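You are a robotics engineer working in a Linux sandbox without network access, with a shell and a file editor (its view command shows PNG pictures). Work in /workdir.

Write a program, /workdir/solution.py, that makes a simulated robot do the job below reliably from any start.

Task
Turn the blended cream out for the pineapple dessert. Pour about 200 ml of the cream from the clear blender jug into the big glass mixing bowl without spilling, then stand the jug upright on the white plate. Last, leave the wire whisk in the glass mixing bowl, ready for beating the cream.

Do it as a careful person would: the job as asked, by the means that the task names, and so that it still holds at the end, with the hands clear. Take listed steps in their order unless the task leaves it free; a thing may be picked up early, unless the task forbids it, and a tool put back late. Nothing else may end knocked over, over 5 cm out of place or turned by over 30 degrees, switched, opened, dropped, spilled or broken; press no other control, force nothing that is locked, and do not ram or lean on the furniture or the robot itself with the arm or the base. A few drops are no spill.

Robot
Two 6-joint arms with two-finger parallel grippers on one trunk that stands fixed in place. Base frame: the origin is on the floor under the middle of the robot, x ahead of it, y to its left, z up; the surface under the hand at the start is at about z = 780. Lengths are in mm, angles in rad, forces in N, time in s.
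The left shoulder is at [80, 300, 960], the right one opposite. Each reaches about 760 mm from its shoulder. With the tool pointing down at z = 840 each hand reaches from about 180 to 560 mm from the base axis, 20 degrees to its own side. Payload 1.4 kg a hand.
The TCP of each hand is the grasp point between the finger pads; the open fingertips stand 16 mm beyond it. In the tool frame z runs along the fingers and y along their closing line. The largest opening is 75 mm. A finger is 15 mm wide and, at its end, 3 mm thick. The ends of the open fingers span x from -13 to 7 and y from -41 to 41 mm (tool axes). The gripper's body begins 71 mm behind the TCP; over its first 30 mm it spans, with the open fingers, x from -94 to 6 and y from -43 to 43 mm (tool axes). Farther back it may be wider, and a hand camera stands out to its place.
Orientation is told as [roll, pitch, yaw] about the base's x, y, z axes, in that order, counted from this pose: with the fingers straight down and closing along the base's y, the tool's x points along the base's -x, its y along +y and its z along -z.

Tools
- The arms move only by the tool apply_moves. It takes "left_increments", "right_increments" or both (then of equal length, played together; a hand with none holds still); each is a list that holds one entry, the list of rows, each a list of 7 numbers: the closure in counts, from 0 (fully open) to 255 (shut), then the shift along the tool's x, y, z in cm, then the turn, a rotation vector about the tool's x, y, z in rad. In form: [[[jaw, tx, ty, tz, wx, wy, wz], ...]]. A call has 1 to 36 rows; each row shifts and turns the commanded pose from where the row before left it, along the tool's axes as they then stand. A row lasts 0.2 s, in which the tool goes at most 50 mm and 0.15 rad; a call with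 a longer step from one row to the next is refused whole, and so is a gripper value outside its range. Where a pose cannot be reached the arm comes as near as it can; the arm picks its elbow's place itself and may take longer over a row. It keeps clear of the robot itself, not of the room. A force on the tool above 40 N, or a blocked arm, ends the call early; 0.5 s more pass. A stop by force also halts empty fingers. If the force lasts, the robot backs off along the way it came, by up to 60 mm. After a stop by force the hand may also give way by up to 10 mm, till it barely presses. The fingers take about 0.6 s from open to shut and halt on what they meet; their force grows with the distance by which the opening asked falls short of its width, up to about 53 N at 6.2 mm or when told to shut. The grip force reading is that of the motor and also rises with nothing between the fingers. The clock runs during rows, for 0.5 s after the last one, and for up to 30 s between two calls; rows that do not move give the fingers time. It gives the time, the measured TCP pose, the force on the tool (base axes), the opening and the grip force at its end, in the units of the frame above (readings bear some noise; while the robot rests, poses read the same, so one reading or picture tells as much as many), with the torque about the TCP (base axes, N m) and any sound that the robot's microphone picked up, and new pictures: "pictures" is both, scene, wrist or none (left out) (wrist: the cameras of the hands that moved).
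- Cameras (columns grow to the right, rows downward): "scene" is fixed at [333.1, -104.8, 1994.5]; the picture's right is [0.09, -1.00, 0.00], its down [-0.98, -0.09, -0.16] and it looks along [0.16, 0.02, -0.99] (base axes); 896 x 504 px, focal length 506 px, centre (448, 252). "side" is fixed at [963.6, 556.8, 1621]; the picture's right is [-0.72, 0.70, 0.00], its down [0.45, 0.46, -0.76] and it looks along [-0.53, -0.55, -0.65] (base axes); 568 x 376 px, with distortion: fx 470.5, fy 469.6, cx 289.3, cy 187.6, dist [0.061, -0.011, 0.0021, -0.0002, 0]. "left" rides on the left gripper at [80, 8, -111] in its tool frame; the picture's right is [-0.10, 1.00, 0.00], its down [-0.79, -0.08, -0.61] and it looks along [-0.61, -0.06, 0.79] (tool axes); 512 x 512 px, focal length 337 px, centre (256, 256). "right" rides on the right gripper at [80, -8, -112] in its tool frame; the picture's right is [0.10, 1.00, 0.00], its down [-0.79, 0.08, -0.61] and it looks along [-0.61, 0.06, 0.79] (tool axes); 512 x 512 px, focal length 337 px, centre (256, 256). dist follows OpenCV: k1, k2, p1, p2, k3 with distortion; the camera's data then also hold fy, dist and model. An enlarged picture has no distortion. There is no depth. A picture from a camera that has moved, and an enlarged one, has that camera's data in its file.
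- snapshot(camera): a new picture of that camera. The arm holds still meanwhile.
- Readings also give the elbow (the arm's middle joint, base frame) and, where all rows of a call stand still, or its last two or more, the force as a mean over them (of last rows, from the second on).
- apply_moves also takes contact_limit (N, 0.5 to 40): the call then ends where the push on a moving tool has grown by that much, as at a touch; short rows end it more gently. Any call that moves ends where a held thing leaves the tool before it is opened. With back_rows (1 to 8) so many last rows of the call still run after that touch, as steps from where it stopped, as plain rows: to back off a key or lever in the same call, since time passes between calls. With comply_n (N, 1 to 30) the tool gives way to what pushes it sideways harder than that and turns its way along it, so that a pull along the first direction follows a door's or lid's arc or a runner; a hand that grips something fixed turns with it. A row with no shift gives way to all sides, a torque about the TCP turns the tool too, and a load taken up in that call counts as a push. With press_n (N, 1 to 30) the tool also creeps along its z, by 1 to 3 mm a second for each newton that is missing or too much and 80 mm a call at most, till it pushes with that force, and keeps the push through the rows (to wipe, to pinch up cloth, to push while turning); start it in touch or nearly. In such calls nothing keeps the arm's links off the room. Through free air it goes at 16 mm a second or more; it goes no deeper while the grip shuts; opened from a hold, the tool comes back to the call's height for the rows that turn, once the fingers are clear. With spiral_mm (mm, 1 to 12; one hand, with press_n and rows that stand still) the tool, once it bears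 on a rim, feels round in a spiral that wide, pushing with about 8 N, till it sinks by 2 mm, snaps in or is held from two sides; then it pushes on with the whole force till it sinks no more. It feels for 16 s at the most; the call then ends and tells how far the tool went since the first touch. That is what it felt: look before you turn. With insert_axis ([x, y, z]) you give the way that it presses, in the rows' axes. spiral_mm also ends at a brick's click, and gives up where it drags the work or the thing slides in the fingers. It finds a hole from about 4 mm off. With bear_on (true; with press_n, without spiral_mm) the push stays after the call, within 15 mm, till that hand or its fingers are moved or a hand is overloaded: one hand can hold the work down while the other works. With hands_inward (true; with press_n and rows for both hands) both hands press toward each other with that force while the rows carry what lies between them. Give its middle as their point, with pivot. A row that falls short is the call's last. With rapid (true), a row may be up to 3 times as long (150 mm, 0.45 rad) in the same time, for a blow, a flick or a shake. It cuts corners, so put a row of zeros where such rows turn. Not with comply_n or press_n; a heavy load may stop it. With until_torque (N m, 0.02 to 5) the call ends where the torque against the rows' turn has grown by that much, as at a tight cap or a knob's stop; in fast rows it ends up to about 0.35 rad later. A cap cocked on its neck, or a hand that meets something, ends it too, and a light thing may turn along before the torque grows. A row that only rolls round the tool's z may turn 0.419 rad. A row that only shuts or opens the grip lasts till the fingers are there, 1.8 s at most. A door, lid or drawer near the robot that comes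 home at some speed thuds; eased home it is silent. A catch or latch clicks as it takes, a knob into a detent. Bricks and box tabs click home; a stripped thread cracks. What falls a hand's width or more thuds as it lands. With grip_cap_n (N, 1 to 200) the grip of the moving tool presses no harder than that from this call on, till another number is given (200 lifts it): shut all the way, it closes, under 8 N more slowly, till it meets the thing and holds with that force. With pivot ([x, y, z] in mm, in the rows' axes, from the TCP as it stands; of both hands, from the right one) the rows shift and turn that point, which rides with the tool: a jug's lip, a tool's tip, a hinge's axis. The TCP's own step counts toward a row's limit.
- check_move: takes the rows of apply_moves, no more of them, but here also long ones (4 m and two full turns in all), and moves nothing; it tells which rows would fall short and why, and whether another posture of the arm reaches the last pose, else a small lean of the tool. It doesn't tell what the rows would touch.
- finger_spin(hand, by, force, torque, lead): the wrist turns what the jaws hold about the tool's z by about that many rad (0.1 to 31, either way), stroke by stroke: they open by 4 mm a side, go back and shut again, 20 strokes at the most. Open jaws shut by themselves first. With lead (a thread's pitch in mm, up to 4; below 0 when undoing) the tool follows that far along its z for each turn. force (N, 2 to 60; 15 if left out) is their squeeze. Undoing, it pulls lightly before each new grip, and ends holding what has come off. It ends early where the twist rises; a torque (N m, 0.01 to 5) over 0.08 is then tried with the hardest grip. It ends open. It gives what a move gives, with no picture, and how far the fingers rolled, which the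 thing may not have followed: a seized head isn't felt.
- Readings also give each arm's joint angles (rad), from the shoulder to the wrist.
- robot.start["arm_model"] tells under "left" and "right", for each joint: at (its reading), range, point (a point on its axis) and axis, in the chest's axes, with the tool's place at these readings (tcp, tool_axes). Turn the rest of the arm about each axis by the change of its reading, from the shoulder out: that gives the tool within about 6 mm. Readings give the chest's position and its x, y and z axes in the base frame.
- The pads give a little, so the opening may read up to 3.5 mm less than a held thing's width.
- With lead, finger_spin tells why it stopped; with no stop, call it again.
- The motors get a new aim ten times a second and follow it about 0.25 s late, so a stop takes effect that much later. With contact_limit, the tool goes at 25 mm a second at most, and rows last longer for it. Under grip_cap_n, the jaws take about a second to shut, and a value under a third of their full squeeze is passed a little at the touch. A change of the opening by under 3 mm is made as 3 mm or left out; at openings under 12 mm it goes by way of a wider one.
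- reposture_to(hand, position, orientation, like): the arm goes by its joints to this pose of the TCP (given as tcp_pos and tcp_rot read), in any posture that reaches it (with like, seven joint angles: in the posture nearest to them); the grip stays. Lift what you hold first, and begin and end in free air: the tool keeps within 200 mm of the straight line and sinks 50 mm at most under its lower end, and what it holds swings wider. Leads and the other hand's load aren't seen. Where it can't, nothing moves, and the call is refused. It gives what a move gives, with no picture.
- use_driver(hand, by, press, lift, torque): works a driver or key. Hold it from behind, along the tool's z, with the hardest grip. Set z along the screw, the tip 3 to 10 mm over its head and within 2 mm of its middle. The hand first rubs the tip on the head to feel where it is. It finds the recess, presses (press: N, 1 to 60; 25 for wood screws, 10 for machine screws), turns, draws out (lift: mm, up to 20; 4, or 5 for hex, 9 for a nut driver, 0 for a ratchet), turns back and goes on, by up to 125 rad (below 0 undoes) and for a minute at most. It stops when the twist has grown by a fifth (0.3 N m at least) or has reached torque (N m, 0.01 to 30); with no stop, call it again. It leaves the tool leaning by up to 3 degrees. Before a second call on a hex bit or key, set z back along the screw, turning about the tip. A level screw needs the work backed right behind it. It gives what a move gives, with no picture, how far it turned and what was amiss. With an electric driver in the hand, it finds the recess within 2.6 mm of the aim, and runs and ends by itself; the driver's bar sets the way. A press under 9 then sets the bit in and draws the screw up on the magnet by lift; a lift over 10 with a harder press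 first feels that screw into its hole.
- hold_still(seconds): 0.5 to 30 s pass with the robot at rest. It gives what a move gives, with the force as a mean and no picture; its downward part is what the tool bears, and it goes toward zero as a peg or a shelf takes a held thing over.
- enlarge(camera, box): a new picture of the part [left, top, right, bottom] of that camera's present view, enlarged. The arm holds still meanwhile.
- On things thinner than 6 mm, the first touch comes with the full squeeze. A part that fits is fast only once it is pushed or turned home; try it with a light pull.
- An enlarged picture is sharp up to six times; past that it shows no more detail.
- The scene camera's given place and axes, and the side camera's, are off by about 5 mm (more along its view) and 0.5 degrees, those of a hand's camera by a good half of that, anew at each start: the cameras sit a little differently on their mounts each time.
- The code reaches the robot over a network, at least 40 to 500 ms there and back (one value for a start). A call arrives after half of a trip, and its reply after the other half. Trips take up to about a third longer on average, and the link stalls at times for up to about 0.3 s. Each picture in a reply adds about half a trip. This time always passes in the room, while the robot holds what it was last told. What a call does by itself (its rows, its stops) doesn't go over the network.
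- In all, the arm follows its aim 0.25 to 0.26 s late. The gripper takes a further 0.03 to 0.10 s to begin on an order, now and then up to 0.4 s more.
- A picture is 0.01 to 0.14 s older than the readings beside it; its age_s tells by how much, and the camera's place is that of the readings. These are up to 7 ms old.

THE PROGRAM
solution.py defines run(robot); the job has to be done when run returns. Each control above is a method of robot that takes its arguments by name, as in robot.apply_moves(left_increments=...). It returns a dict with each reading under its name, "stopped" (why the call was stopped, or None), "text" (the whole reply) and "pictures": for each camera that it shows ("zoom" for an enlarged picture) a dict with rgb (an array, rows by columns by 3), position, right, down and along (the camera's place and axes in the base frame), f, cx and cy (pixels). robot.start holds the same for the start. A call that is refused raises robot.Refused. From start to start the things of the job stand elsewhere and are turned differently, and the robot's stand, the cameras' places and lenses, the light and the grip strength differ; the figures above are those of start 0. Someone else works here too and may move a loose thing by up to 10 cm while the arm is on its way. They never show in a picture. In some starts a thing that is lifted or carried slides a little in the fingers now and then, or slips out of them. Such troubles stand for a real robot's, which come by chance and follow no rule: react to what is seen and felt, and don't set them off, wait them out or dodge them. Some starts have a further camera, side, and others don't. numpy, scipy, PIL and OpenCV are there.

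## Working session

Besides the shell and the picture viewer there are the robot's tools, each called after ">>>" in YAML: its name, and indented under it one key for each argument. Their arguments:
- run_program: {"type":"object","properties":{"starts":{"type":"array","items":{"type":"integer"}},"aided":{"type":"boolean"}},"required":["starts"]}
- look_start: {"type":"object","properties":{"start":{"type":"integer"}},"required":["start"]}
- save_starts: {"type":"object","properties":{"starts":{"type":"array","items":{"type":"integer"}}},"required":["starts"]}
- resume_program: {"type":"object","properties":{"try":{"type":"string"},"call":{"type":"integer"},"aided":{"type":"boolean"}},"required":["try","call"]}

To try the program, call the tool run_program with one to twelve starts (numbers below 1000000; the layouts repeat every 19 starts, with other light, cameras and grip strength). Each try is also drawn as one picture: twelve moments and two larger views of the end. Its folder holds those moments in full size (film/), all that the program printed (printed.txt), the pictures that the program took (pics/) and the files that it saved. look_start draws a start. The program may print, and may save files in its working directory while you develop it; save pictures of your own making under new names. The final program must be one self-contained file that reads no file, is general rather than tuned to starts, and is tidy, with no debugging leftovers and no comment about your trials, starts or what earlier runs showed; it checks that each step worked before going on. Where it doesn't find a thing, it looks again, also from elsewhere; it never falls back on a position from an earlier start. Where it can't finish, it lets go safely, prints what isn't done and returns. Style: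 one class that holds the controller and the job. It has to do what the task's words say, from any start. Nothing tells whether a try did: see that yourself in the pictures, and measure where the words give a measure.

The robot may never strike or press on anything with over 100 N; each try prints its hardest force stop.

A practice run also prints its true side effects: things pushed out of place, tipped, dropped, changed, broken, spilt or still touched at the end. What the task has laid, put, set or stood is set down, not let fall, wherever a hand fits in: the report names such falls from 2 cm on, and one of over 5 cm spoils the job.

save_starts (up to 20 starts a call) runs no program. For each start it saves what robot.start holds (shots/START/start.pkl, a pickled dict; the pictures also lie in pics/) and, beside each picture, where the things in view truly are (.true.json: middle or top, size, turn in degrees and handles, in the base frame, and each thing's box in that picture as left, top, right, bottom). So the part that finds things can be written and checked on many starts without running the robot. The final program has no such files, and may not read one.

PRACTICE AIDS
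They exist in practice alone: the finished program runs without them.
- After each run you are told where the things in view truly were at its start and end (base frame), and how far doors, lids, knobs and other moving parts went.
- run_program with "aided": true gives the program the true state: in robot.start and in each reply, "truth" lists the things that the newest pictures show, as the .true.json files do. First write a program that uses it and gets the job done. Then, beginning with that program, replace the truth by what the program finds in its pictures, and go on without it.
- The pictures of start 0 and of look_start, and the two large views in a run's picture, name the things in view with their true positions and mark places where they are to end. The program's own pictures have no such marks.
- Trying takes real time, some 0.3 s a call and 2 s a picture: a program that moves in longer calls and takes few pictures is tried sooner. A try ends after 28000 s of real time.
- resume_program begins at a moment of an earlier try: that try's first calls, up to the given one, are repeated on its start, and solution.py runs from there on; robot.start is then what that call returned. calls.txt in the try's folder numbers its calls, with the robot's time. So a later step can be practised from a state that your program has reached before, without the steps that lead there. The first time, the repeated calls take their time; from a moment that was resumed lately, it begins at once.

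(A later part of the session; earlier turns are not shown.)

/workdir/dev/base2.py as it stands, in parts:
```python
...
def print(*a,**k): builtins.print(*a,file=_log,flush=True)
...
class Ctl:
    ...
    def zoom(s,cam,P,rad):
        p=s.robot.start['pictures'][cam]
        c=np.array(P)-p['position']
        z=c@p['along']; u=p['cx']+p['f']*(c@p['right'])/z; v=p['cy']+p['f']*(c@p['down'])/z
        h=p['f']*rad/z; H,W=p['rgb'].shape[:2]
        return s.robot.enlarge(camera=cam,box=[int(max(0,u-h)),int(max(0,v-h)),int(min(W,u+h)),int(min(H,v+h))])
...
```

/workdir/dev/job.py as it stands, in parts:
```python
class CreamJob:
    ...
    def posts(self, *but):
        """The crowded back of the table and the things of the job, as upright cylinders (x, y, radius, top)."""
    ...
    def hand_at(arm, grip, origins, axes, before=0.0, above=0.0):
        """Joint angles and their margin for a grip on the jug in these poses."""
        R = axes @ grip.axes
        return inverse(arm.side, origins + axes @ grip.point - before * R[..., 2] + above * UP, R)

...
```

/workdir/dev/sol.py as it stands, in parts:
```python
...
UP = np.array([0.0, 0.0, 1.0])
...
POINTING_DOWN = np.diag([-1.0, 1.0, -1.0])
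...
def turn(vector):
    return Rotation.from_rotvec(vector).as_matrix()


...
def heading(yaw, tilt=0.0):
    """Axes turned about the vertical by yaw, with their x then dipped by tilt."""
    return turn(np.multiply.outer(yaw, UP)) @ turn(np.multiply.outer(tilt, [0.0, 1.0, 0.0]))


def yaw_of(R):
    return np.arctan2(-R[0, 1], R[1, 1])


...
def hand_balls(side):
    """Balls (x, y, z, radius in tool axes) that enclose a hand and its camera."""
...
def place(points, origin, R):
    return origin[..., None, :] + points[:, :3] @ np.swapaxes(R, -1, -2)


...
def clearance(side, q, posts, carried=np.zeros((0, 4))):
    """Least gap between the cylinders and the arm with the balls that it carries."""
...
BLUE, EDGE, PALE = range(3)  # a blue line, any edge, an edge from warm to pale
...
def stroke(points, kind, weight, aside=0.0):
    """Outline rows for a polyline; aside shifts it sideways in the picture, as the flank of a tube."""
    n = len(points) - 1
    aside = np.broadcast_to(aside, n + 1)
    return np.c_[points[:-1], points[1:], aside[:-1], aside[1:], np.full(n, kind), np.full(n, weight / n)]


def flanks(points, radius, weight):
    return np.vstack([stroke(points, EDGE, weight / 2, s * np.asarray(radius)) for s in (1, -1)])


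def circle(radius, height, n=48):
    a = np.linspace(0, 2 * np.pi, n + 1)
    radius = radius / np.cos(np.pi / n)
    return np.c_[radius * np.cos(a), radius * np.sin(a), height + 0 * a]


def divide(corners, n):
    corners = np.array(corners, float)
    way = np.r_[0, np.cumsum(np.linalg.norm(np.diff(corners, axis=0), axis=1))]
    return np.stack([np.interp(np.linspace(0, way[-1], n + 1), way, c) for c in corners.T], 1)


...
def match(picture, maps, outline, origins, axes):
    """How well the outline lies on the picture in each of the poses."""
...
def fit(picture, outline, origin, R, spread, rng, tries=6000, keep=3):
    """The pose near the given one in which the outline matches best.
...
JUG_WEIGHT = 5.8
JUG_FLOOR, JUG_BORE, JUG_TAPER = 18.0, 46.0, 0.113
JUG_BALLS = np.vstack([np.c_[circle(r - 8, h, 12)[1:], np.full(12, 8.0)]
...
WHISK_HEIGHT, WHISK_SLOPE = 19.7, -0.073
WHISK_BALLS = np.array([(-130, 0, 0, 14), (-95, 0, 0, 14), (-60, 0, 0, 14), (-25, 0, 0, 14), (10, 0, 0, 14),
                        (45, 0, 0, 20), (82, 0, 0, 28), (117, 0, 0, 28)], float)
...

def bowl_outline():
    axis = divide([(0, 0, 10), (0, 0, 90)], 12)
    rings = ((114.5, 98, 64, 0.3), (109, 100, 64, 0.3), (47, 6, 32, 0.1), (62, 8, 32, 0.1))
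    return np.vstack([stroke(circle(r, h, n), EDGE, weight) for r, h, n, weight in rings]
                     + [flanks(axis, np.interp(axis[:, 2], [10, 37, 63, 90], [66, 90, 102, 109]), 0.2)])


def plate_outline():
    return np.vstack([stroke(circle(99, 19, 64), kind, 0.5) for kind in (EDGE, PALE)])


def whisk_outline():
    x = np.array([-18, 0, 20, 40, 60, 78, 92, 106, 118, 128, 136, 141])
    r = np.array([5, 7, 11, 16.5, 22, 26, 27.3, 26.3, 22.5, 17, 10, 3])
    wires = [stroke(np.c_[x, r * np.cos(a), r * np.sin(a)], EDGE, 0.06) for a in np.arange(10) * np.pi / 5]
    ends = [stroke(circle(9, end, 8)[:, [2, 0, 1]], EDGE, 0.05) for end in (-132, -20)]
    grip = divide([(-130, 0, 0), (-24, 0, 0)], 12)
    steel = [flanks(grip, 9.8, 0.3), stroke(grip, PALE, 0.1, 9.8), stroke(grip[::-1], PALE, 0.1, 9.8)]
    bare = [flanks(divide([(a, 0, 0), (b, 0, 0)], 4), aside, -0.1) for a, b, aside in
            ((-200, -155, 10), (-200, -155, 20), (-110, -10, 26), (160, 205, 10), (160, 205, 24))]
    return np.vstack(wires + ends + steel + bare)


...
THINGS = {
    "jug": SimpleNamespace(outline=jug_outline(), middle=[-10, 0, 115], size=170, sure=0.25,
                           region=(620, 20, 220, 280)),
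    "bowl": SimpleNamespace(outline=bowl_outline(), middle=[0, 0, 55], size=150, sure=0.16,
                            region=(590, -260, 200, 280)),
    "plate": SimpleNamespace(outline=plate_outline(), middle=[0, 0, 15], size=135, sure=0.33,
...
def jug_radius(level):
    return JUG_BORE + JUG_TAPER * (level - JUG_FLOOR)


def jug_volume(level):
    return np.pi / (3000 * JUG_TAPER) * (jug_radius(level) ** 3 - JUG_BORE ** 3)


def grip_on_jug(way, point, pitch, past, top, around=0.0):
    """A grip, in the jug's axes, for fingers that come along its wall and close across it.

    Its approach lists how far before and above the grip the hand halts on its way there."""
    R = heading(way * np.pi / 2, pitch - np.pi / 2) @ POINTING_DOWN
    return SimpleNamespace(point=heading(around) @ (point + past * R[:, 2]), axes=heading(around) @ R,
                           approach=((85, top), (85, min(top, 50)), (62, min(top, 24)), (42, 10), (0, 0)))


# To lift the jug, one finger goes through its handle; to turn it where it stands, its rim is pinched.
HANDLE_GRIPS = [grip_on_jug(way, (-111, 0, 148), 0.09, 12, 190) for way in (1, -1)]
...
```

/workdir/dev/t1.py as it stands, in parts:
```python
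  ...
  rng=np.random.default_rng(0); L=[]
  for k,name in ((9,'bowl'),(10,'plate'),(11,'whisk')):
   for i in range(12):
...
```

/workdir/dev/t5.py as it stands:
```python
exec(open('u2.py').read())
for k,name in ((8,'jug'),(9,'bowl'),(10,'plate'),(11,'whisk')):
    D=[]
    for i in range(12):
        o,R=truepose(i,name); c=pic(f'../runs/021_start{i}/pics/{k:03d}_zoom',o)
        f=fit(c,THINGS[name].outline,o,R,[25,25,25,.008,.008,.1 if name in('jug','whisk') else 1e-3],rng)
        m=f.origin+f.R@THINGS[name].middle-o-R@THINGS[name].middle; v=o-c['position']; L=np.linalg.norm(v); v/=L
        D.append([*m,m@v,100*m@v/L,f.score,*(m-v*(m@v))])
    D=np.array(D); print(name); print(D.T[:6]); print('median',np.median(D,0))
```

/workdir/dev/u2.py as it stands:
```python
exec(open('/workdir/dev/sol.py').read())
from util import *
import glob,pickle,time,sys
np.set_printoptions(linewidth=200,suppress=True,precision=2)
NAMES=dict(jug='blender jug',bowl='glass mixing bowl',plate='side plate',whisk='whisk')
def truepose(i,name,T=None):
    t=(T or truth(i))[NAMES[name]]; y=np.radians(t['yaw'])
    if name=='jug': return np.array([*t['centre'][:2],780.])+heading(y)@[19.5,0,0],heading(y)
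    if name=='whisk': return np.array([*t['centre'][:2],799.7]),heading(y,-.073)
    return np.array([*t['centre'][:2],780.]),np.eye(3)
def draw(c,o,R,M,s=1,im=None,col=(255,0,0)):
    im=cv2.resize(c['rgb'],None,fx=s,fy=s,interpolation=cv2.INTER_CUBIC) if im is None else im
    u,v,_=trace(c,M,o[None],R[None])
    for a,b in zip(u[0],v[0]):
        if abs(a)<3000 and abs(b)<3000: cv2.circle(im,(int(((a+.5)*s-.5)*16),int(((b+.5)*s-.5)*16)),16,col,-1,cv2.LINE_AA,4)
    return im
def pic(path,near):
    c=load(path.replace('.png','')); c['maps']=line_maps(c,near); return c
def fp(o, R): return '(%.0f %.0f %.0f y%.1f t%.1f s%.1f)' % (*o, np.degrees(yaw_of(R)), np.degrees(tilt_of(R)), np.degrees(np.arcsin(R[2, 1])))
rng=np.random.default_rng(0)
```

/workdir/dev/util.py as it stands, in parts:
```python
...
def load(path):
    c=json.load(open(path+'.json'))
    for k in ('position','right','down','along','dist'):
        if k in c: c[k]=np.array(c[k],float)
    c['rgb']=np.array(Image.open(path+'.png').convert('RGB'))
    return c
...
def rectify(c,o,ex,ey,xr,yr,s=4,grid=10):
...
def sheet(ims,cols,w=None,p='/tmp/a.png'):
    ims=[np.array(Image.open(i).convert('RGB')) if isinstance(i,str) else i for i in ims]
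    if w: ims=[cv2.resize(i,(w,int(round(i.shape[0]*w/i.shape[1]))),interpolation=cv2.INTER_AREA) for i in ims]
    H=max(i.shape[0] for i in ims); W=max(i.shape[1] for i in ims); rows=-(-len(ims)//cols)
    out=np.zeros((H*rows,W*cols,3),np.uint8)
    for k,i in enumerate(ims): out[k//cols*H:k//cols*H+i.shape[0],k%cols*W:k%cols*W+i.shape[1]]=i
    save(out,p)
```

View /tmp/a.png

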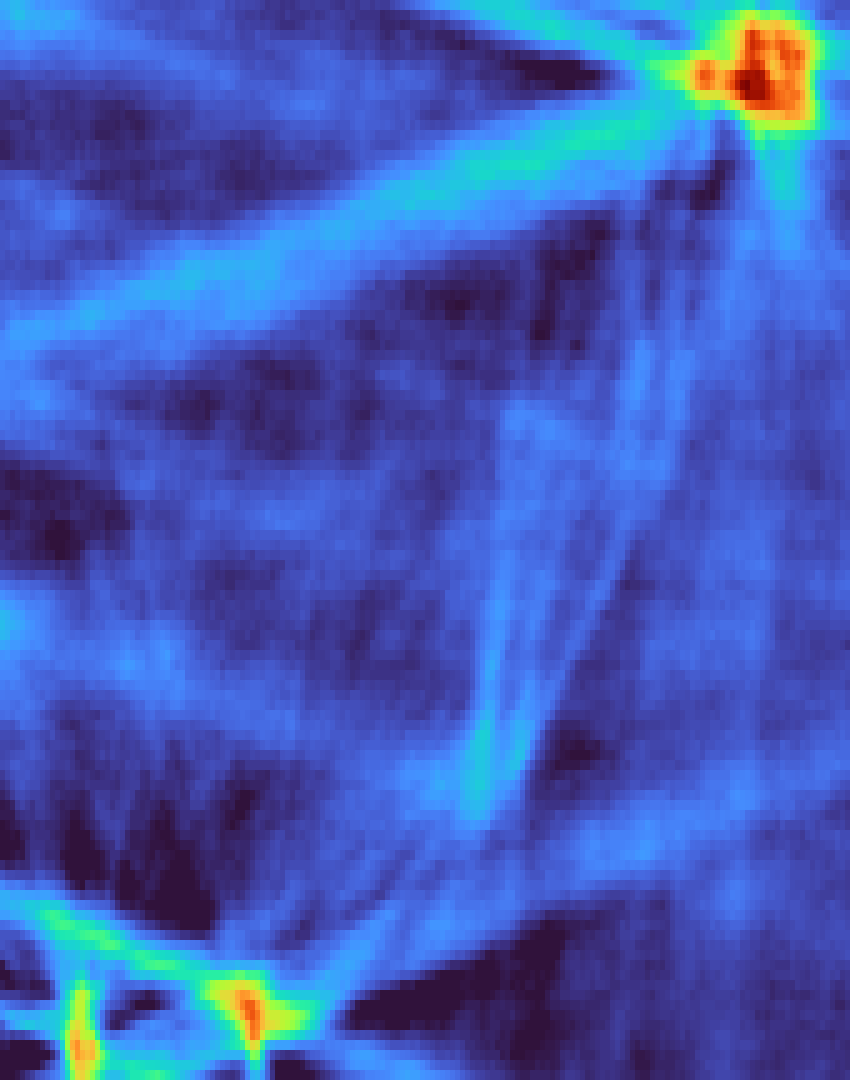

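```bash
cd /workdir/dev; python - <<'E'
s=open('sol.py').read()
a=s.index('def bowl_outline'); b=s.index('def plate_outline')
s=s[:a]+'''def bowl_outline():
    axis = divide([(0, 0, 10), (0, 0, 90)], 12)
    rings = ((114.5, 99, 64, 0.15), (47.5, 3, 32, 0.12), (65, 6, 32, 0.15))
    return np.vstack([stroke(circle(r, h, n), EDGE, weight) for r, h, n, weight in rings]
                     + [flanks(circle(116.2, 100, 64), 2.4, 0.43),
                        flanks(axis, np.interp(axis[:, 2], [10, 37, 63, 90], [68, 92, 104.5, 111.5]), 0.15)])


'''+s[b:]
s=s.replace("circle(99, 19, 64)","circle(99.9, 19, 64)")
open('sol.py','w').write(s)
E
sed -i "s/for k,name in ((8,'jug'),/for k,name in (/" t5.py; python t5.py; python - <<'E'
exec(open('/workdir/dev/u2.py').read())
import os; os.chdir('/workdir/dev')
L=[]
for i in (0,5,7,10):
    o,R=truepose(i,'whisk'); c=pic(f'../runs/021_start{i}/pics/011_zoom',o)
    f=fit(c,THINGS['whisk'].outline,o,R,[15,15,.5,.008,.008,.1],rng); print(fp(f.origin-o,f.R),f.score)
    im=rectify(c,f.origin,f.R[:,0],f.R[:,1],(-160,170),(-45,45),5); L.append(im)
sheet(L,1)
E
```

```text
bowl
[[ -8.42 -12.55  -5.    14.75  -1.4  -12.16  -9.04   6.26  11.47  -2.33   7.66   4.19]
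 [ -2.99  -4.18 -36.22 -12.15  -9.76   5.36 -24.15  11.58   3.28  -0.53   8.31   4.04]
 [  8.66  -2.29 -18.38  -6.86   2.74   3.46 -23.72  -3.05  -3.94   6.5    7.09 -10.51]
 [ -9.39   5.52  39.13  10.81  -2.73  -8.18  31.77  -7.25  -4.49  -1.81  -6.75   0.02]
 [ -0.74   0.43   3.63   0.88  -0.23  -0.62   2.52  -0.45  -0.39  -0.14  -0.41   0.  ]
 [  0.34   0.25   0.19   0.24   0.35   0.35   0.24   0.29   0.23   0.28   0.31   0.24]]
median [-1.87 -1.76 -2.67 -2.27 -0.18  0.26  1.92  0.2  -3.09]
plate
[[ -3.03  -7.14  10.76   9.56   1.29  -2.97  -6.6    6.26   7.15  -0.93  16.11   1.59]
 [ -3.88   1.36  11.25  -2.29  -8.78   2.77  -6.11  10.83   2.82  -9.37  -9.41   3.23]
 [  3.81  -1.15   2.47  -0.91  -9.25   0.58 -12.04  -0.26  -3.61   2.56  -0.31  -4.87]
 [ -5.14   1.05 -14.45  -1.88   4.1   -1.11  13.75  -5.99  -3.62   5.37  14.11   0.07]
 [ -0.4    0.15  -1.91  -0.24   0.31  -0.1    1.81  -0.5   -0.45   0.7    1.21   0.01]
 [  0.75   0.56   0.59   0.72   0.77   0.73   0.74   0.63   0.7    0.67   0.48   0.7 ]]
median [ 1.44 -0.46 -0.61 -0.52 -0.04  0.7   1.18  1.55 -2.88]
whisk
[[ -6.39 -24.55 -80.93 -17.84   1.14  -4.96 -50.05  11.15  -6.05 -16.38 -14.21 -24.78]
 [ -0.86 -52.53 -91.83 -77.98   0.61 -11.46 -79.79 -17.07 -16.22 -58.77  -4.37 -70.8 ]
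 [-30.21 -21.1  -55.31 -32.24 -50.9  -47.   -46.97 -13.88 -11.91 -25.82 -27.76 -42.88]
 [ 29.96  60.5  134.2   85.05  49.39  47.38 104.55  23.1   20.41  65.82  10.7   86.2 ]
 [  2.51   6.18  13.38   7.33   4.17   4.04  10.09   1.67   1.91   6.75   0.74   8.22]
 [  0.44   0.28   0.33   0.39   0.38   0.46   0.34   0.33   0.29   0.45   0.32   0.39]]
median [-15.29 -34.8  -31.23  54.94   5.17   0.36  -1.97   2.49  -2.93]
(-7 -4 0 y-90.5 t-4.4 s0.1) 0.4288750159444122
(-9 1 -0 y-90.0 t-4.3 s-0.2) 0.4235288483865775
(6 8 -0 y84.1 t-5.1 s0.0) 0.33517886091173893
(12 -9 -0 y-90.0 t-3.7 s-0.3) 0.2844188544401198
```

View /tmp/a.png

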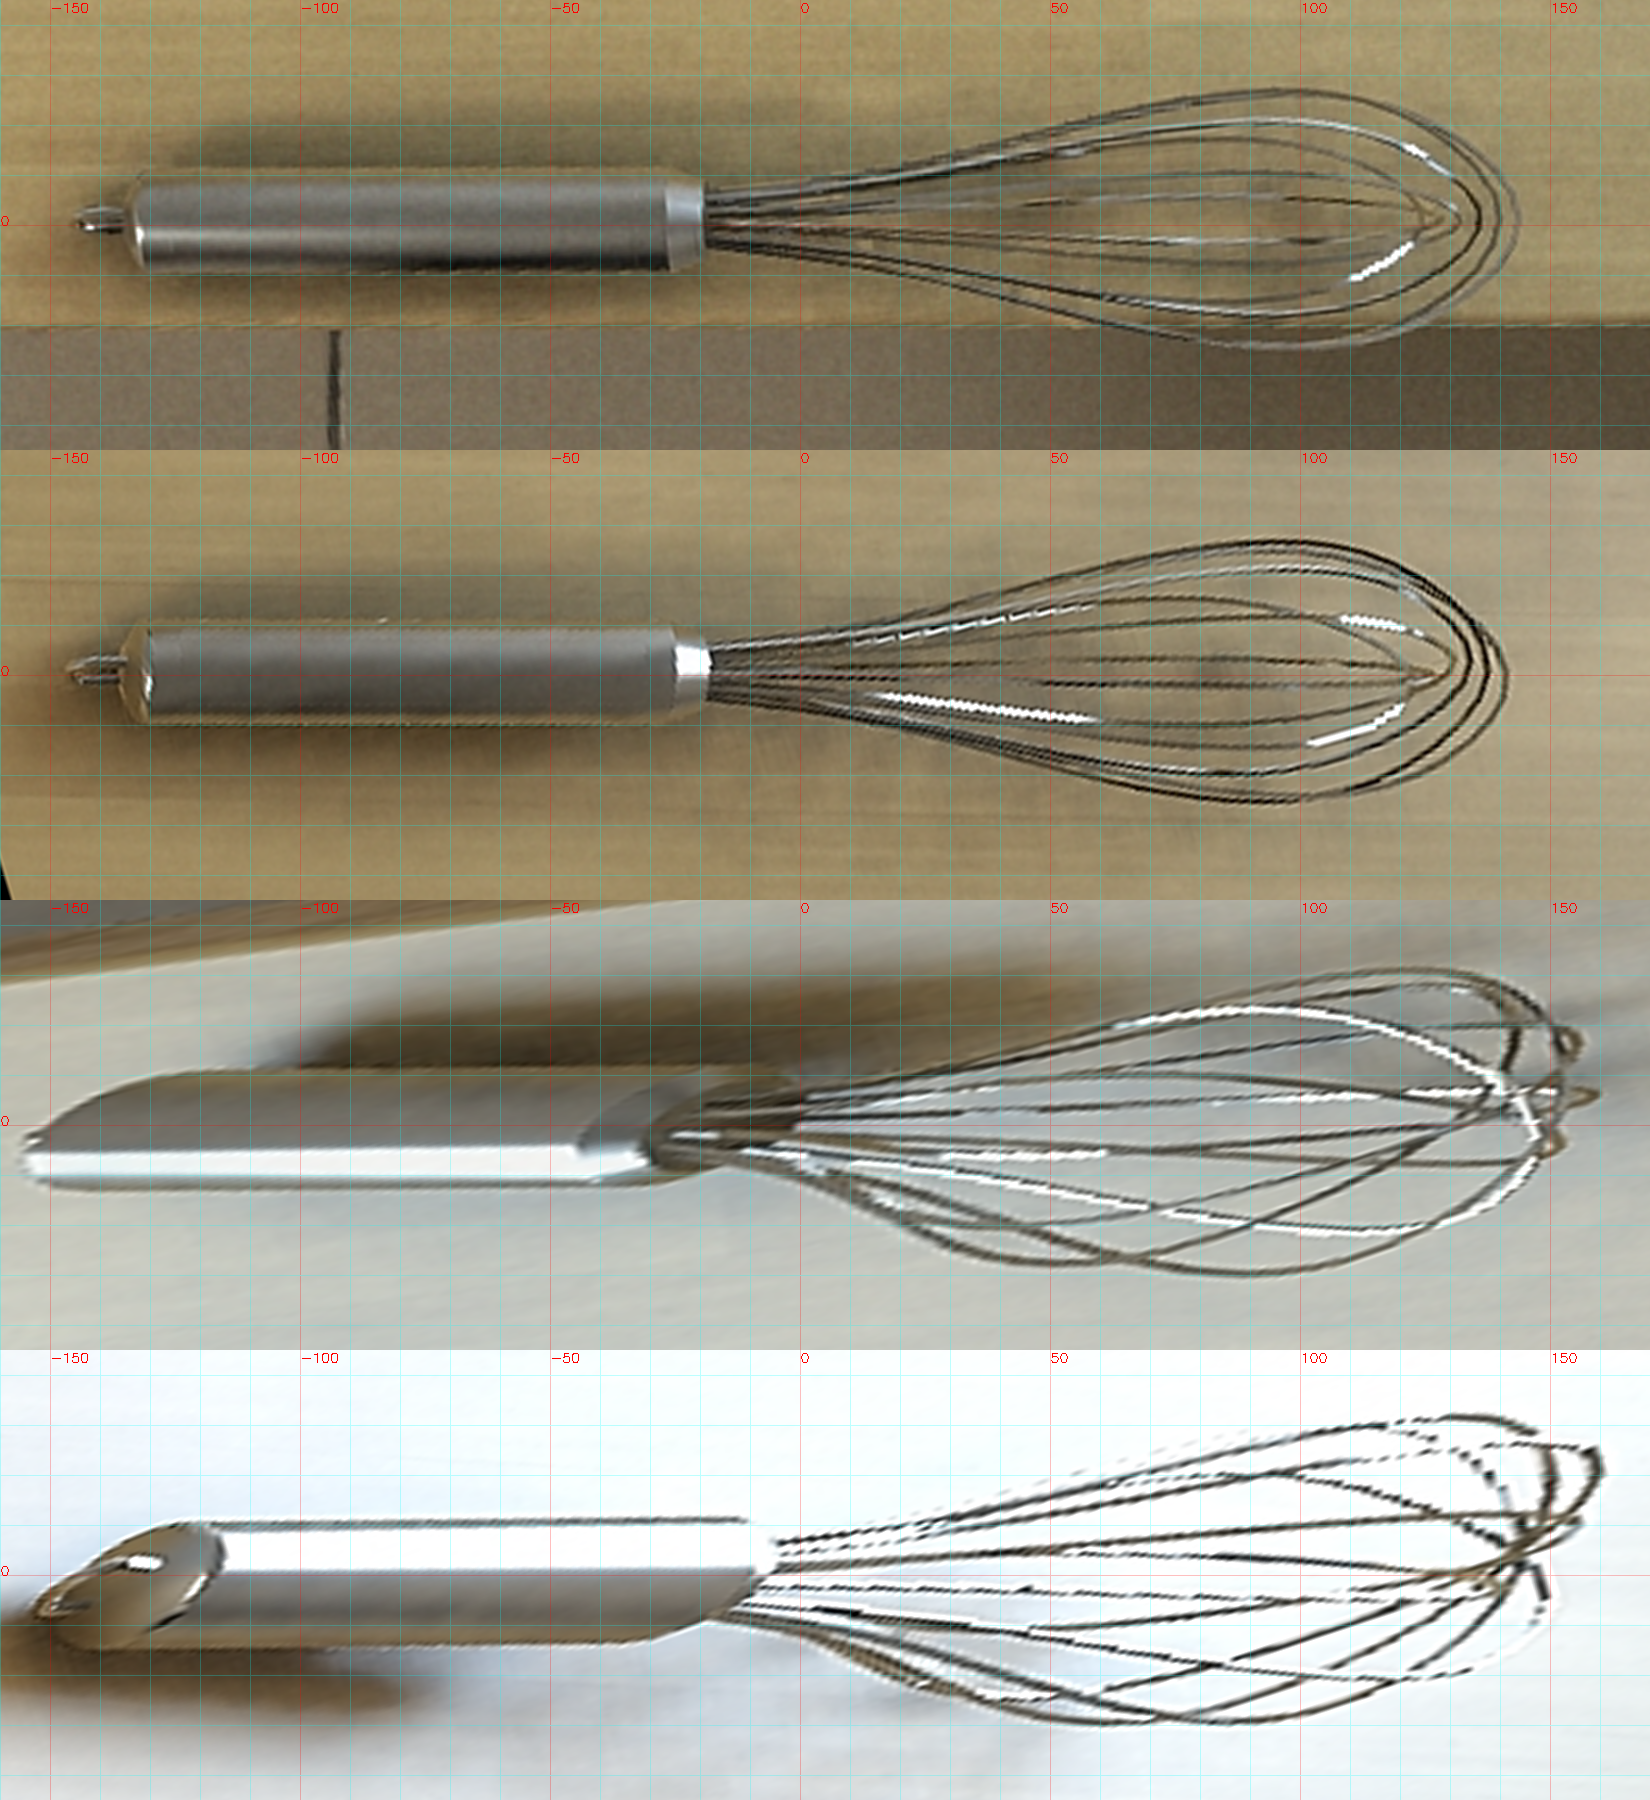

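```bash
cd /workdir/dev; python - <<'E'
s=open('sol.py').read()
s=s.replace('''    x = np.array([-18, 0, 20, 40, 60, 78, 92, 106, 118, 128, 136, 141])
    r = np.array([5, 7, 11, 16.5, 22, 26, 27.3, 26.3, 22.5, 17, 10, 3])''','''    x = np.array([-18, 0, 20, 40, 60, 78, 92, 104, 115, 124, 131, 136])
    r = np.array([4.5, 6.5, 10.5, 15.5, 20.7, 24.2, 25.3, 24.5, 21.5, 17, 11, 3])''')
s=s.replace("for end in (-132, -20)]","for end in (-131, -23)]")
open('sol.py','w').write(s)
E
sed -i "s/for k,name in ((9,'bowl'),(10,'plate'),(11,'whisk')):/for k,name in ((11,'whisk'),):/" t5.py; python t5.py
cat > t6.py <<'E'
exec(open('u2.py').read())
def wedge_heights(n,d,rho,a):
    c=rho*(n[0]*np.cos(a)+n[1]*np.sin(a))
    return (d-(JUG_BORE-JUG_FLOOR*JUG_TAPER)*c)/(n[2]+JUG_TAPER*c)
RHO,ANG=np.meshgrid(np.sqrt((np.arange(40)+.5)/40),(np.arange(72)+.5)*np.pi/36)
def wedge_volume(n,d): return jug_volume(np.maximum(wedge_heights(n,d,RHO,ANG),JUG_FLOOR)).mean()
def wedge_outline(n,d):
    a=np.linspace(-np.pi,np.pi,241); h=wedge_heights(n,d,1,a); k=h>JUG_FLOOR; a,h=a[k],h[k]
    P=np.c_[jug_radius(h)*np.cos(a),jug_radius(h)*np.sin(a),h]
    return stroke(divide(np.vstack([P,P[:1]]),120),EDGE,1.)
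if __name__=='__main__':
  L=[]
  for path,o,R in (('../runs/025_start5/pics/041_zoom',[354,-94,911.],heading(np.radians(-35.5),np.radians(59.3))),('../runs/026_start5/pics/104_zoom',[384,-113,905.],heading(np.radians(-34.7),np.radians(55.3)))):
    o=np.array(o); c=pic(path,o); f=fit(c,THINGS['jug'].outline,o,R,[5,5,5,.02,.02,.02],rng); print(fp(f.origin,f.R),f.score)
    res=[]
    for dt in np.arange(-3,3.1,.5):
      for ds in np.arange(-3,3.1,1):
        n=(f.R@heading(0,np.radians(dt))@turn([np.radians(ds),0,0]))[2]
        for d in np.arange(-20,60,.25):
            v=wedge_volume(n,d)
            if 20<v<400: res.append((match(c,c['maps'][2],wedge_outline(n,d),f.origin[None],f.R[None])[0],v,dt,ds,d,n))
    res.sort(key=lambda r:-r[0]); [print(np.array(r[:5])) for r in res[:6]]; print([np.array(r[:5]) for r in res if r[2]==0 and r[3]==0][:3])
    im=draw(c,f.origin,f.R,THINGS['jug'].outline,2,col=(0,255,0)); L.append(draw(c,f.origin,f.R,wedge_outline(res[0][5],res[0][4]),2,im)[:,400:1400])
  sheet(L,2)
  o=np.array([579,-255,780.]); c=pic('../runs/025_start5/pics/011_right',o) if 0 else pic('../runs/025_start5/pics/014_zoom',o)
  b=fit(c,THINGS['bowl'].outline,o,np.eye(3),[8,8,6,.008,.008,1e-3],rng); print('bowl',fp(b.origin,b.R),b.score)
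  for p in sorted(glob.glob('../runs/026_start5/pics/*zoom.png'))[2:]:
    c=pic(p,o); rs=np.arange(50,85,.25); hs=np.arange(5,40,.5)
    A=np.array([[match(c,c['maps'][2],stroke(circle(r,h,96),EDGE,1.),b.origin[None],b.R[None])[0] for r in rs] for h in hs]); a,k=np.unravel_index(A.argmax(),A.shape); print(p[-12:],rs[k],hs[a],round(A.max(),3))
  oj,Rj=truepose(5,'jug'); c=pic('../runs/025_start5/pics/007_zoom',oj); f=fit(c,THINGS['jug'].outline,oj,Rj,[8,8,6,.008,.008,.05],rng)
  levels=np.arange(22,130,.25); s=[match(c,c['maps'][2],stroke(circle(jug_radius(h),h,96),EDGE,1.),f.origin[None],f.R[None])[0] for h in levels]; h=levels[np.convolve(s,np.hanning(7),'same').argmax()]; print('upright',h,jug_volume(h))
E
python t6.py
```

```text
whisk
[[ -6.03 -26.28 -73.79 -11.22   0.93  -7.2  -48.17  14.05   5.77 -15.92 -10.27 -26.47]
 [  3.05 -61.52 -83.19 -57.65  -6.19  -4.44 -76.38 -30.25  -1.35 -57.65   2.21 -74.81]
 [-50.58 -23.78 -50.51 -26.13 -36.66 -24.68 -43.86 -25.87  -0.78 -24.01 -32.4  -45.26]
 [ 50.42  70.   122.02  63.06  33.91  23.89  99.8   40.7   -1.27  63.88   8.13  91.15]
 [  4.22   7.15  12.16   5.44   2.86   2.04   9.63   2.94  -0.12   6.55   0.56   8.7 ]
 [  0.45   0.26   0.33   0.4    0.36   0.45   0.36   0.32   0.29   0.44   0.34   0.41]]
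median [-10.74 -43.95 -29.27  56.74   4.83   0.36  -1.7    2.41  -3.11]
(353 -92 914 y-35.6 t59.4 s0.7) 0.3233059265070703
[  0.38 310.73  -2.5   -1.    28.  ]
[  0.37 279.66  -1.5   -3.    24.25]
[  0.37 291.93  -1.5    0.    25.25]
[  0.37 284.21  -1.     0.    24.  ]
[  0.37 302.77  -2.    -1.    26.75]
[  0.37 306.2   -2.    -3.    27.  ]
[array([  0.33, 275.25,   0.  ,   0.  ,  22.  ]), array([  0.32, 266.05,   0.  ,   0.  ,  21.25]), array([  0.32, 269.1 ,   0.  ,   0.  ,  21.5 ])]
(383 -112 906 y-34.7 t55.4 s1.4) 0.3548295017655911
[ 0.41 75.02 -2.5  -2.    6.25]
[ 0.4  78.2  -3.   -3.    7.25]
[ 0.4  76.76 -3.   -3.    7.  ]
[ 0.4 76.8 -3.  -1.   7. ]
[ 0.4  71.95 -2.   -2.    5.25]
[ 0.4  70.34 -1.5  -1.    4.5 ]
[array([ 0.34, 67.01,  0.  ,  0.  ,  2.5 ]), array([ 0.31, 72.52,  0.  ,  0.  ,  3.5 ]), array([ 0.31, 65.67,  0.  ,  0.  ,  2.25])]
bowl (571 -252 781 y0.0 t0.4 s0.4) 0.34515095930154804
051_zoom.png 65.25 5.0 0.167
053_zoom.png 76.0 5.0 0.148
056_zoom.png 62.5 15.5 0.166
059_zoom.png 65.25 5.0 0.173
061_zoom.png 66.25 12.0 0.236
064_zoom.png 66.75 16.0 0.267
066_zoom.png 66.75 15.5 0.244
069_zoom.png 68.0 17.5 0.243
071_zoom.png 70.25 13.0 0.274
074_zoom.png 69.25 17.0 0.255
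076_zoom.png 72.25 15.0 0.271
079_zoom.png 70.75 20.0 0.283
081_zoom.png 72.5 16.0 0.27
084_zoom.png 74.0 17.0 0.286
086_zoom.png 74.0 17.0 0.291
089_zoom.png 74.0 17.5 0.299
091_zoom.png 75.0 19.0 0.308
094_zoom.png 74.75 19.0 0.313
096_zoom.png 75.0 19.0 0.303
099_zoom.png 75.75 19.5 0.321
101_zoom.png 75.75 20.0 0.321
104_zoom.png 76.0 19.0 0.358
upright 55.5 272.9545840368854
```

View /tmp/a.png

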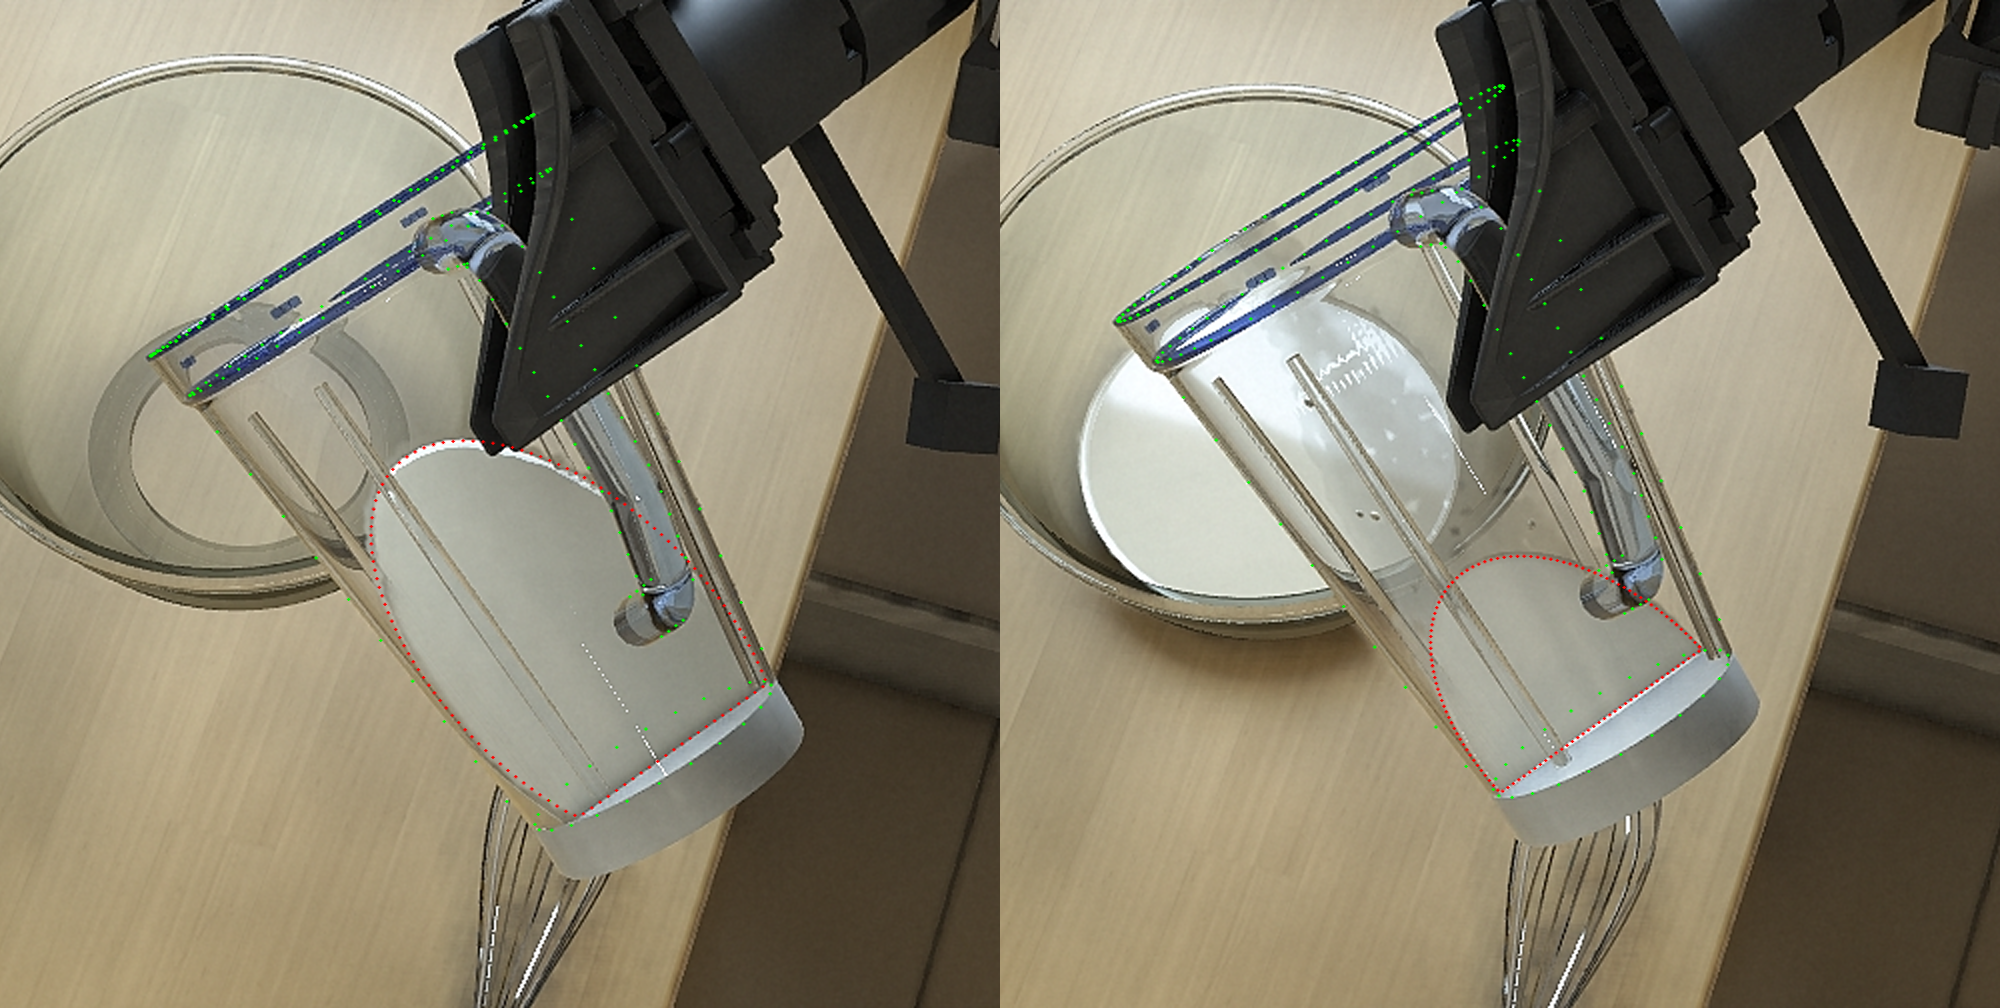

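```bash
cd /workdir/dev; python - <<'E'
s=open('sol.py').read()
s=s.replace('''def grip_on_jug(''','''def cream_heights(up, level, share, angle):
    """How far along the jug's axis a level surface lies, at a share of the bore and an angle round it."""
    slope = share * (up[0] * np.cos(angle) + up[1] * np.sin(angle))
    return (level - jug_radius(0) * slope) / (up[2] + JUG_TAPER * slope)


def cream_volume(up, level):
    """Volume under a surface at this level above the jug's origin; up is the vertical in the jug's axes."""
    heights = cream_heights(up, level, np.sqrt((np.arange(40)[:, None] + 0.5) / 40), np.arange(72) * np.pi / 36)
    return jug_volume(np.maximum(heights, JUG_FLOOR)).mean()


def cream_outline(up, level):
    angles = np.linspace(-np.pi, np.pi, 241)
    heights = cream_heights(up, level, 1.0, angles)
    shore = np.c_[jug_radius(heights) * np.cos(angles), jug_radius(heights) * np.sin(angles), heights]
    shore = shore[heights > JUG_FLOOR]
    return stroke(divide(np.vstack([shore, shore[:1]]), 120), EDGE, 1.0)


def tilt_to_keep(volume):
    """The tilt at which all but this much cream runs over the spout."""
    tilts = np.radians(np.arange(83, 50, -0.5))
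    crest = [jug_radius(SPOUT_ROOT), 0, SPOUT_ROOT]
    return np.interp(volume, [cream_volume(up, up @ crest) for up in heading(0 * tilts, tilts)[:, 2]], tilts)


def grip_on_jug(''')
s=s.replace("JUG_FLOOR, JUG_BORE, JUG_TAPER = 18.0, 46.0, 0.113","JUG_FLOOR, JUG_BORE, JUG_TAPER, SPOUT_ROOT = 18.0, 46.0, 0.113, 196.0")
s=s.replace('''# To lift the jug''','''def grip_on_whisk(flip, lean):
    """A grip from above on the whisk's handle, with the fingertips just over the table."""
    R = heading(0.0, lean - WHISK_SLOPE) @ heading(flip) @ POINTING_DOWN
    return SimpleNamespace(point=np.array([-97.0, 0, 0]) - (4 + 12 * abs(lean)) * R[:, 2], axes=R,
                           approach=((110, 30), (100, 0), (50, 0), (22, 0), (0, 0)))


WHISK_GRIPS = [grip_on_whisk(flip, lean) for flip in (0.0, np.pi) for lean in (0.0, 0.25, -0.25, 0.5, -0.5, 0.75)]
# To lift the jug''')
open('sol.py','w').write(s)
E
cat > plan4.py <<'E'
exec(open('u2.py').read()); exec(open('job.py').read())
for v in (40,67,100,150,200,273,300,350): print(v,round(np.degrees(tilt_to_keep(v)),1),end='; ')
print()
def in_bowl(j,yaws,tilt=.47):
    R=heading(yaws,tilt+0*yaws); return j.seen['bowl'][0]+28*heading(yaws)[...,0]+42*UP-R@[92,0,0],R
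for i in range(19):
    j=CreamJob(SimpleNamespace(start=pickle.load(open('../shots/0/start.pkl','rb'))))
    for n in THINGS: j.seen[n]=truepose(i,n)
    j.back=max(700,j.seen['jug'][0][0]+50); j.seen['jug']=j.seen['plate'][0],heading(-np.pi/2); o,R=j.seen['whisk']; out=[]
    for arm in j.arms.values():
      for k,g in enumerate(WHISK_GRIPS):
        w=1
        for b,a in g.approach:
            q,m=j.hand_at(arm,g,o,R,b,a); w=min(w,(m-.12)/.2,(clearance(arm.side,q,j.posts('whisk'))-6)/25)
        yaws=np.radians(np.arange(-180,180,10.)); O,A=in_bowl(j,yaws); e=1
        for b,a in ((0,0),(0,110),(50,0),(50,70)):
            q,m=j.hand_at(arm,g,O,A,b,a); e=np.minimum(e,np.minimum((m-.12)/.2,(clearance(arm.side,q,j.posts('whisk','bowl'))-6)/25))
        if w>0 and (e.max()>0 or arm.side==1): out.append(f'{arm.name[0]}{k}:{w:.1f}/{e.max():.1f}')
    print(i,np.round((o+R@[-97,0,0])[:2]),round(np.degrees(yaw_of(R))),*out)
E
python plan4.py
```

```text
40 79.7; 67 78.1; 100 76.4; 150 74.2; 200 72.2; 273 69.5; 300 68.6; 350 66.9; 
0 [374.  19.] -91 l2:1.0/-1.2 l4:1.0/-1.2 r9:1.0/0.8 r11:1.0/1.0
1 [ 444. -162.] 89 l11:1.0/-1.2
2 [460.  17.] -90 l2:0.2/-1.2 l4:0.0/-1.3 r11:1.0/1.0
3 [454. -43.] -98 l4:1.0/-1.3 r11:1.0/0.9
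4 [410.  17.] -90 l2:0.5/-1.2 r9:1.0/1.0 r11:1.0/1.0
5 [410.  67.] -90 l0:0.0/-1.2 l2:0.8/-1.2 r9:1.0/0.8 r11:1.0/1.0
6 [410.  17.] -90 l2:0.5/-1.2 r9:1.0/1.0 r11:1.0/1.0
7 [ 433. -141.] 83 l11:1.0/-1.2
8 [435. -88.] 83 l9:0.8/-1.2 l11:1.0/-1.2
9 [510. 146.] -106 r11:1.0/1.0
10 [392.  56.] -90 l0:0.2/-1.2 l2:1.0/-1.2 l4:1.0/-1.5 r9:1.0/0.8 r11:1.0/1.0
11 [460. 117.] -90 l6:0.2/-1.2 r11:1.0/0.9
12 [460.  67.] -90 l2:0.6/-1.2 l4:0.9/-1.2 l8:0.0/-1.2 r11:1.0/0.9
13 [404. -23.] -92 r9:1.0/0.8 r11:1.0/1.0
14 [ 503. -151.] 99 l11:0.4/-1.2
15 [410.  67.] -90 l0:0.0/-1.2 l2:1.0/-1.2 r9:1.0/1.0 r11:1.0/1.0
16 [436.  75.] -89 l2:1.0/-1.2 l4:1.0/-1.4 r11:1.0/0.9
17 [434. -85.] 93 l9:1.0/-1.2 l11:1.0/-1.2
18 [410.  67.] -90 l0:0.0/-1.2 l2:1.0/-1.2 l4:0.3/-1.4 r9:1.0/0.8 r11:1.0/1.0
```

```bash
cd /workdir/dev; cat > plan4.py <<'E'
exec(open('u2.py').read()); exec(open('job.py').read())
def in_bowl(j,yaws,rolls,tilt=.47):
    R=heading(yaws,tilt+0*yaws)@turn(rolls[:,None]*[1,0,0]); return j.seen['bowl'][0]+28*heading(yaws)[...,0]+42*UP-R@[92,0,0],R
LE=(0,.3,-.3,.55,-.55); G=[(f,l,grip_on_whisk(f,l)) for f in (0,np.pi) for l in LE]
for f,l,g in G:
    b=hand_balls(-1); P=place(b,g.point,g.axes); 
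    print(round(f),l,'table',np.round(((P@heading(0,WHISK_SLOPE).T)[:,2]+WHISK_HEIGHT-b[:,3])[2:].min()),'whisk',np.round((np.linalg.norm(P[:,None]-WHISK_BALLS[:,:3],axis=-1)-b[:,3,None]-WHISK_BALLS[:,3])[6:].min()))
for i in range(19):
    j=CreamJob(SimpleNamespace(start=pickle.load(open('../shots/0/start.pkl','rb'))))
    for n in THINGS: j.seen[n]=truepose(i,n)
    j.back=max(700,j.seen['jug'][0][0]+50); j.seen['jug']=j.seen['plate'][0],heading(-np.pi/2); o,R=j.seen['whisk']; out=[]
    for arm in j.arms.values():
      for f,l,g in G:
        w=1;mm=9
        for b,a in g.approach:
            q,m=j.hand_at(arm,g,o,R,b,a); w=min(w,(m-.12)/.2,(clearance(arm.side,q,j.posts('whisk'))-6)/25); mm=min(mm,m)
        yaws,rolls=(a.ravel() for a in np.meshgrid(np.radians(np.arange(-180,180,10.)),np.arange(-.9,1,.3))); O,A=in_bowl(j,yaws,rolls); e=1
        for b,a in ((0,0),(0,110),(50,0),(50,70)):
            q,m=j.hand_at(arm,g,O,A,b,a); e=np.minimum(e,np.minimum((m-.12)/.2,(clearance(arm.side,q,j.posts('whisk','bowl'))-6)/25))
        if w>0: out.append(f'{arm.name[0]}{"ab"[f>0]}{l}:{w:.1f}'+(f'/{e.max():.1f}' if arm.side<0 else ''))
    print(i,np.round((o+R@[-97,0,0])[:2]),round(np.degrees(yaw_of(R))),*out)
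E
python plan4.py
```

```text
0 0 table 13.0 whisk 30.0
0 0.3 table 12.0 whisk 16.0
0 -0.3 table 18.0 whisk 41.0
0 0.55 table 11.0 whisk 4.0
0 -0.55 table 21.0 whisk 44.0
3 0 table 13.0 whisk 38.0
3 0.3 table 18.0 whisk 41.0
3 -0.3 table 12.0 whisk 32.0
3 0.55 table 21.0 whisk 20.0
3 -0.55 table 11.0 whisk 28.0
0 [374.  19.] -91 la-0.3:1.0 la-0.55:0.8 rb0.3:1.0/1.0 rb0.55:1.0/1.0
1 [ 444. -162.] 89 ra0:0.4/1.0 ra-0.3:1.0/1.0 rb0:0.5/1.0 rb-0.3:0.3/1.0
2 [460.  17.] -90 la-0.3:0.4 la-0.55:0.0 rb0.3:0.2/1.0 rb0.55:1.0/1.0
3 [454. -43.] -98 la-0.55:1.0 rb0.3:1.0/1.0 rb0.55:1.0/1.0
4 [410.  17.] -90 la-0.3:0.1 rb0.3:1.0/1.0 rb0.55:1.0/1.0
5 [410.  67.] -90 la0:0.0 la-0.3:0.4 rb0.3:0.7/1.0 rb0.55:1.0/1.0
6 [410.  17.] -90 la-0.3:0.1 rb0.3:1.0/1.0 rb0.55:1.0/1.0
7 [ 433. -141.] 83 lb0.55:0.8 ra0:0.3/1.0 ra-0.3:1.0/1.0 ra-0.55:1.0/1.0 rb-0.3:0.3/1.0 rb-0.55:0.6/1.0
8 [435. -88.] 83 lb0.55:0.8 ra-0.3:0.8/1.0 ra-0.55:0.5/1.0
9 [510. 146.] -106
10 [392.  56.] -90 la0:0.2 la-0.3:1.0 la-0.55:1.0 rb0.3:1.0/1.0 rb0.55:1.0/1.0
11 [460. 117.] -90 lb0:0.2 rb0.55:1.0/1.0
12 [460.  67.] -90 la-0.3:0.9 la-0.55:0.8 lb-0.3:0.1 rb0.55:1.0/1.0
13 [404. -23.] -92 rb0.3:1.0/1.0 rb0.55:1.0/1.0
14 [ 503. -151.] 99
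15 [410.  67.] -90 la0:0.0 la-0.3:1.0 rb0.3:0.7/1.0 rb0.55:1.0/1.0
16 [436.  75.] -89 la-0.3:1.0 la-0.55:1.0 rb0.55:1.0/1.0
17 [434. -85.] 93 lb0.55:1.0 ra-0.3:1.0/1.0 ra-0.55:1.0/1.0 rb-0.3:0.5/1.0 rb-0.55:0.3/1.0
18 [410.  67.] -90 la0:0.0 la-0.3:1.0 la-0.55:0.0 rb0.3:0.7/1.0 rb0.55:1.0/1.0
```

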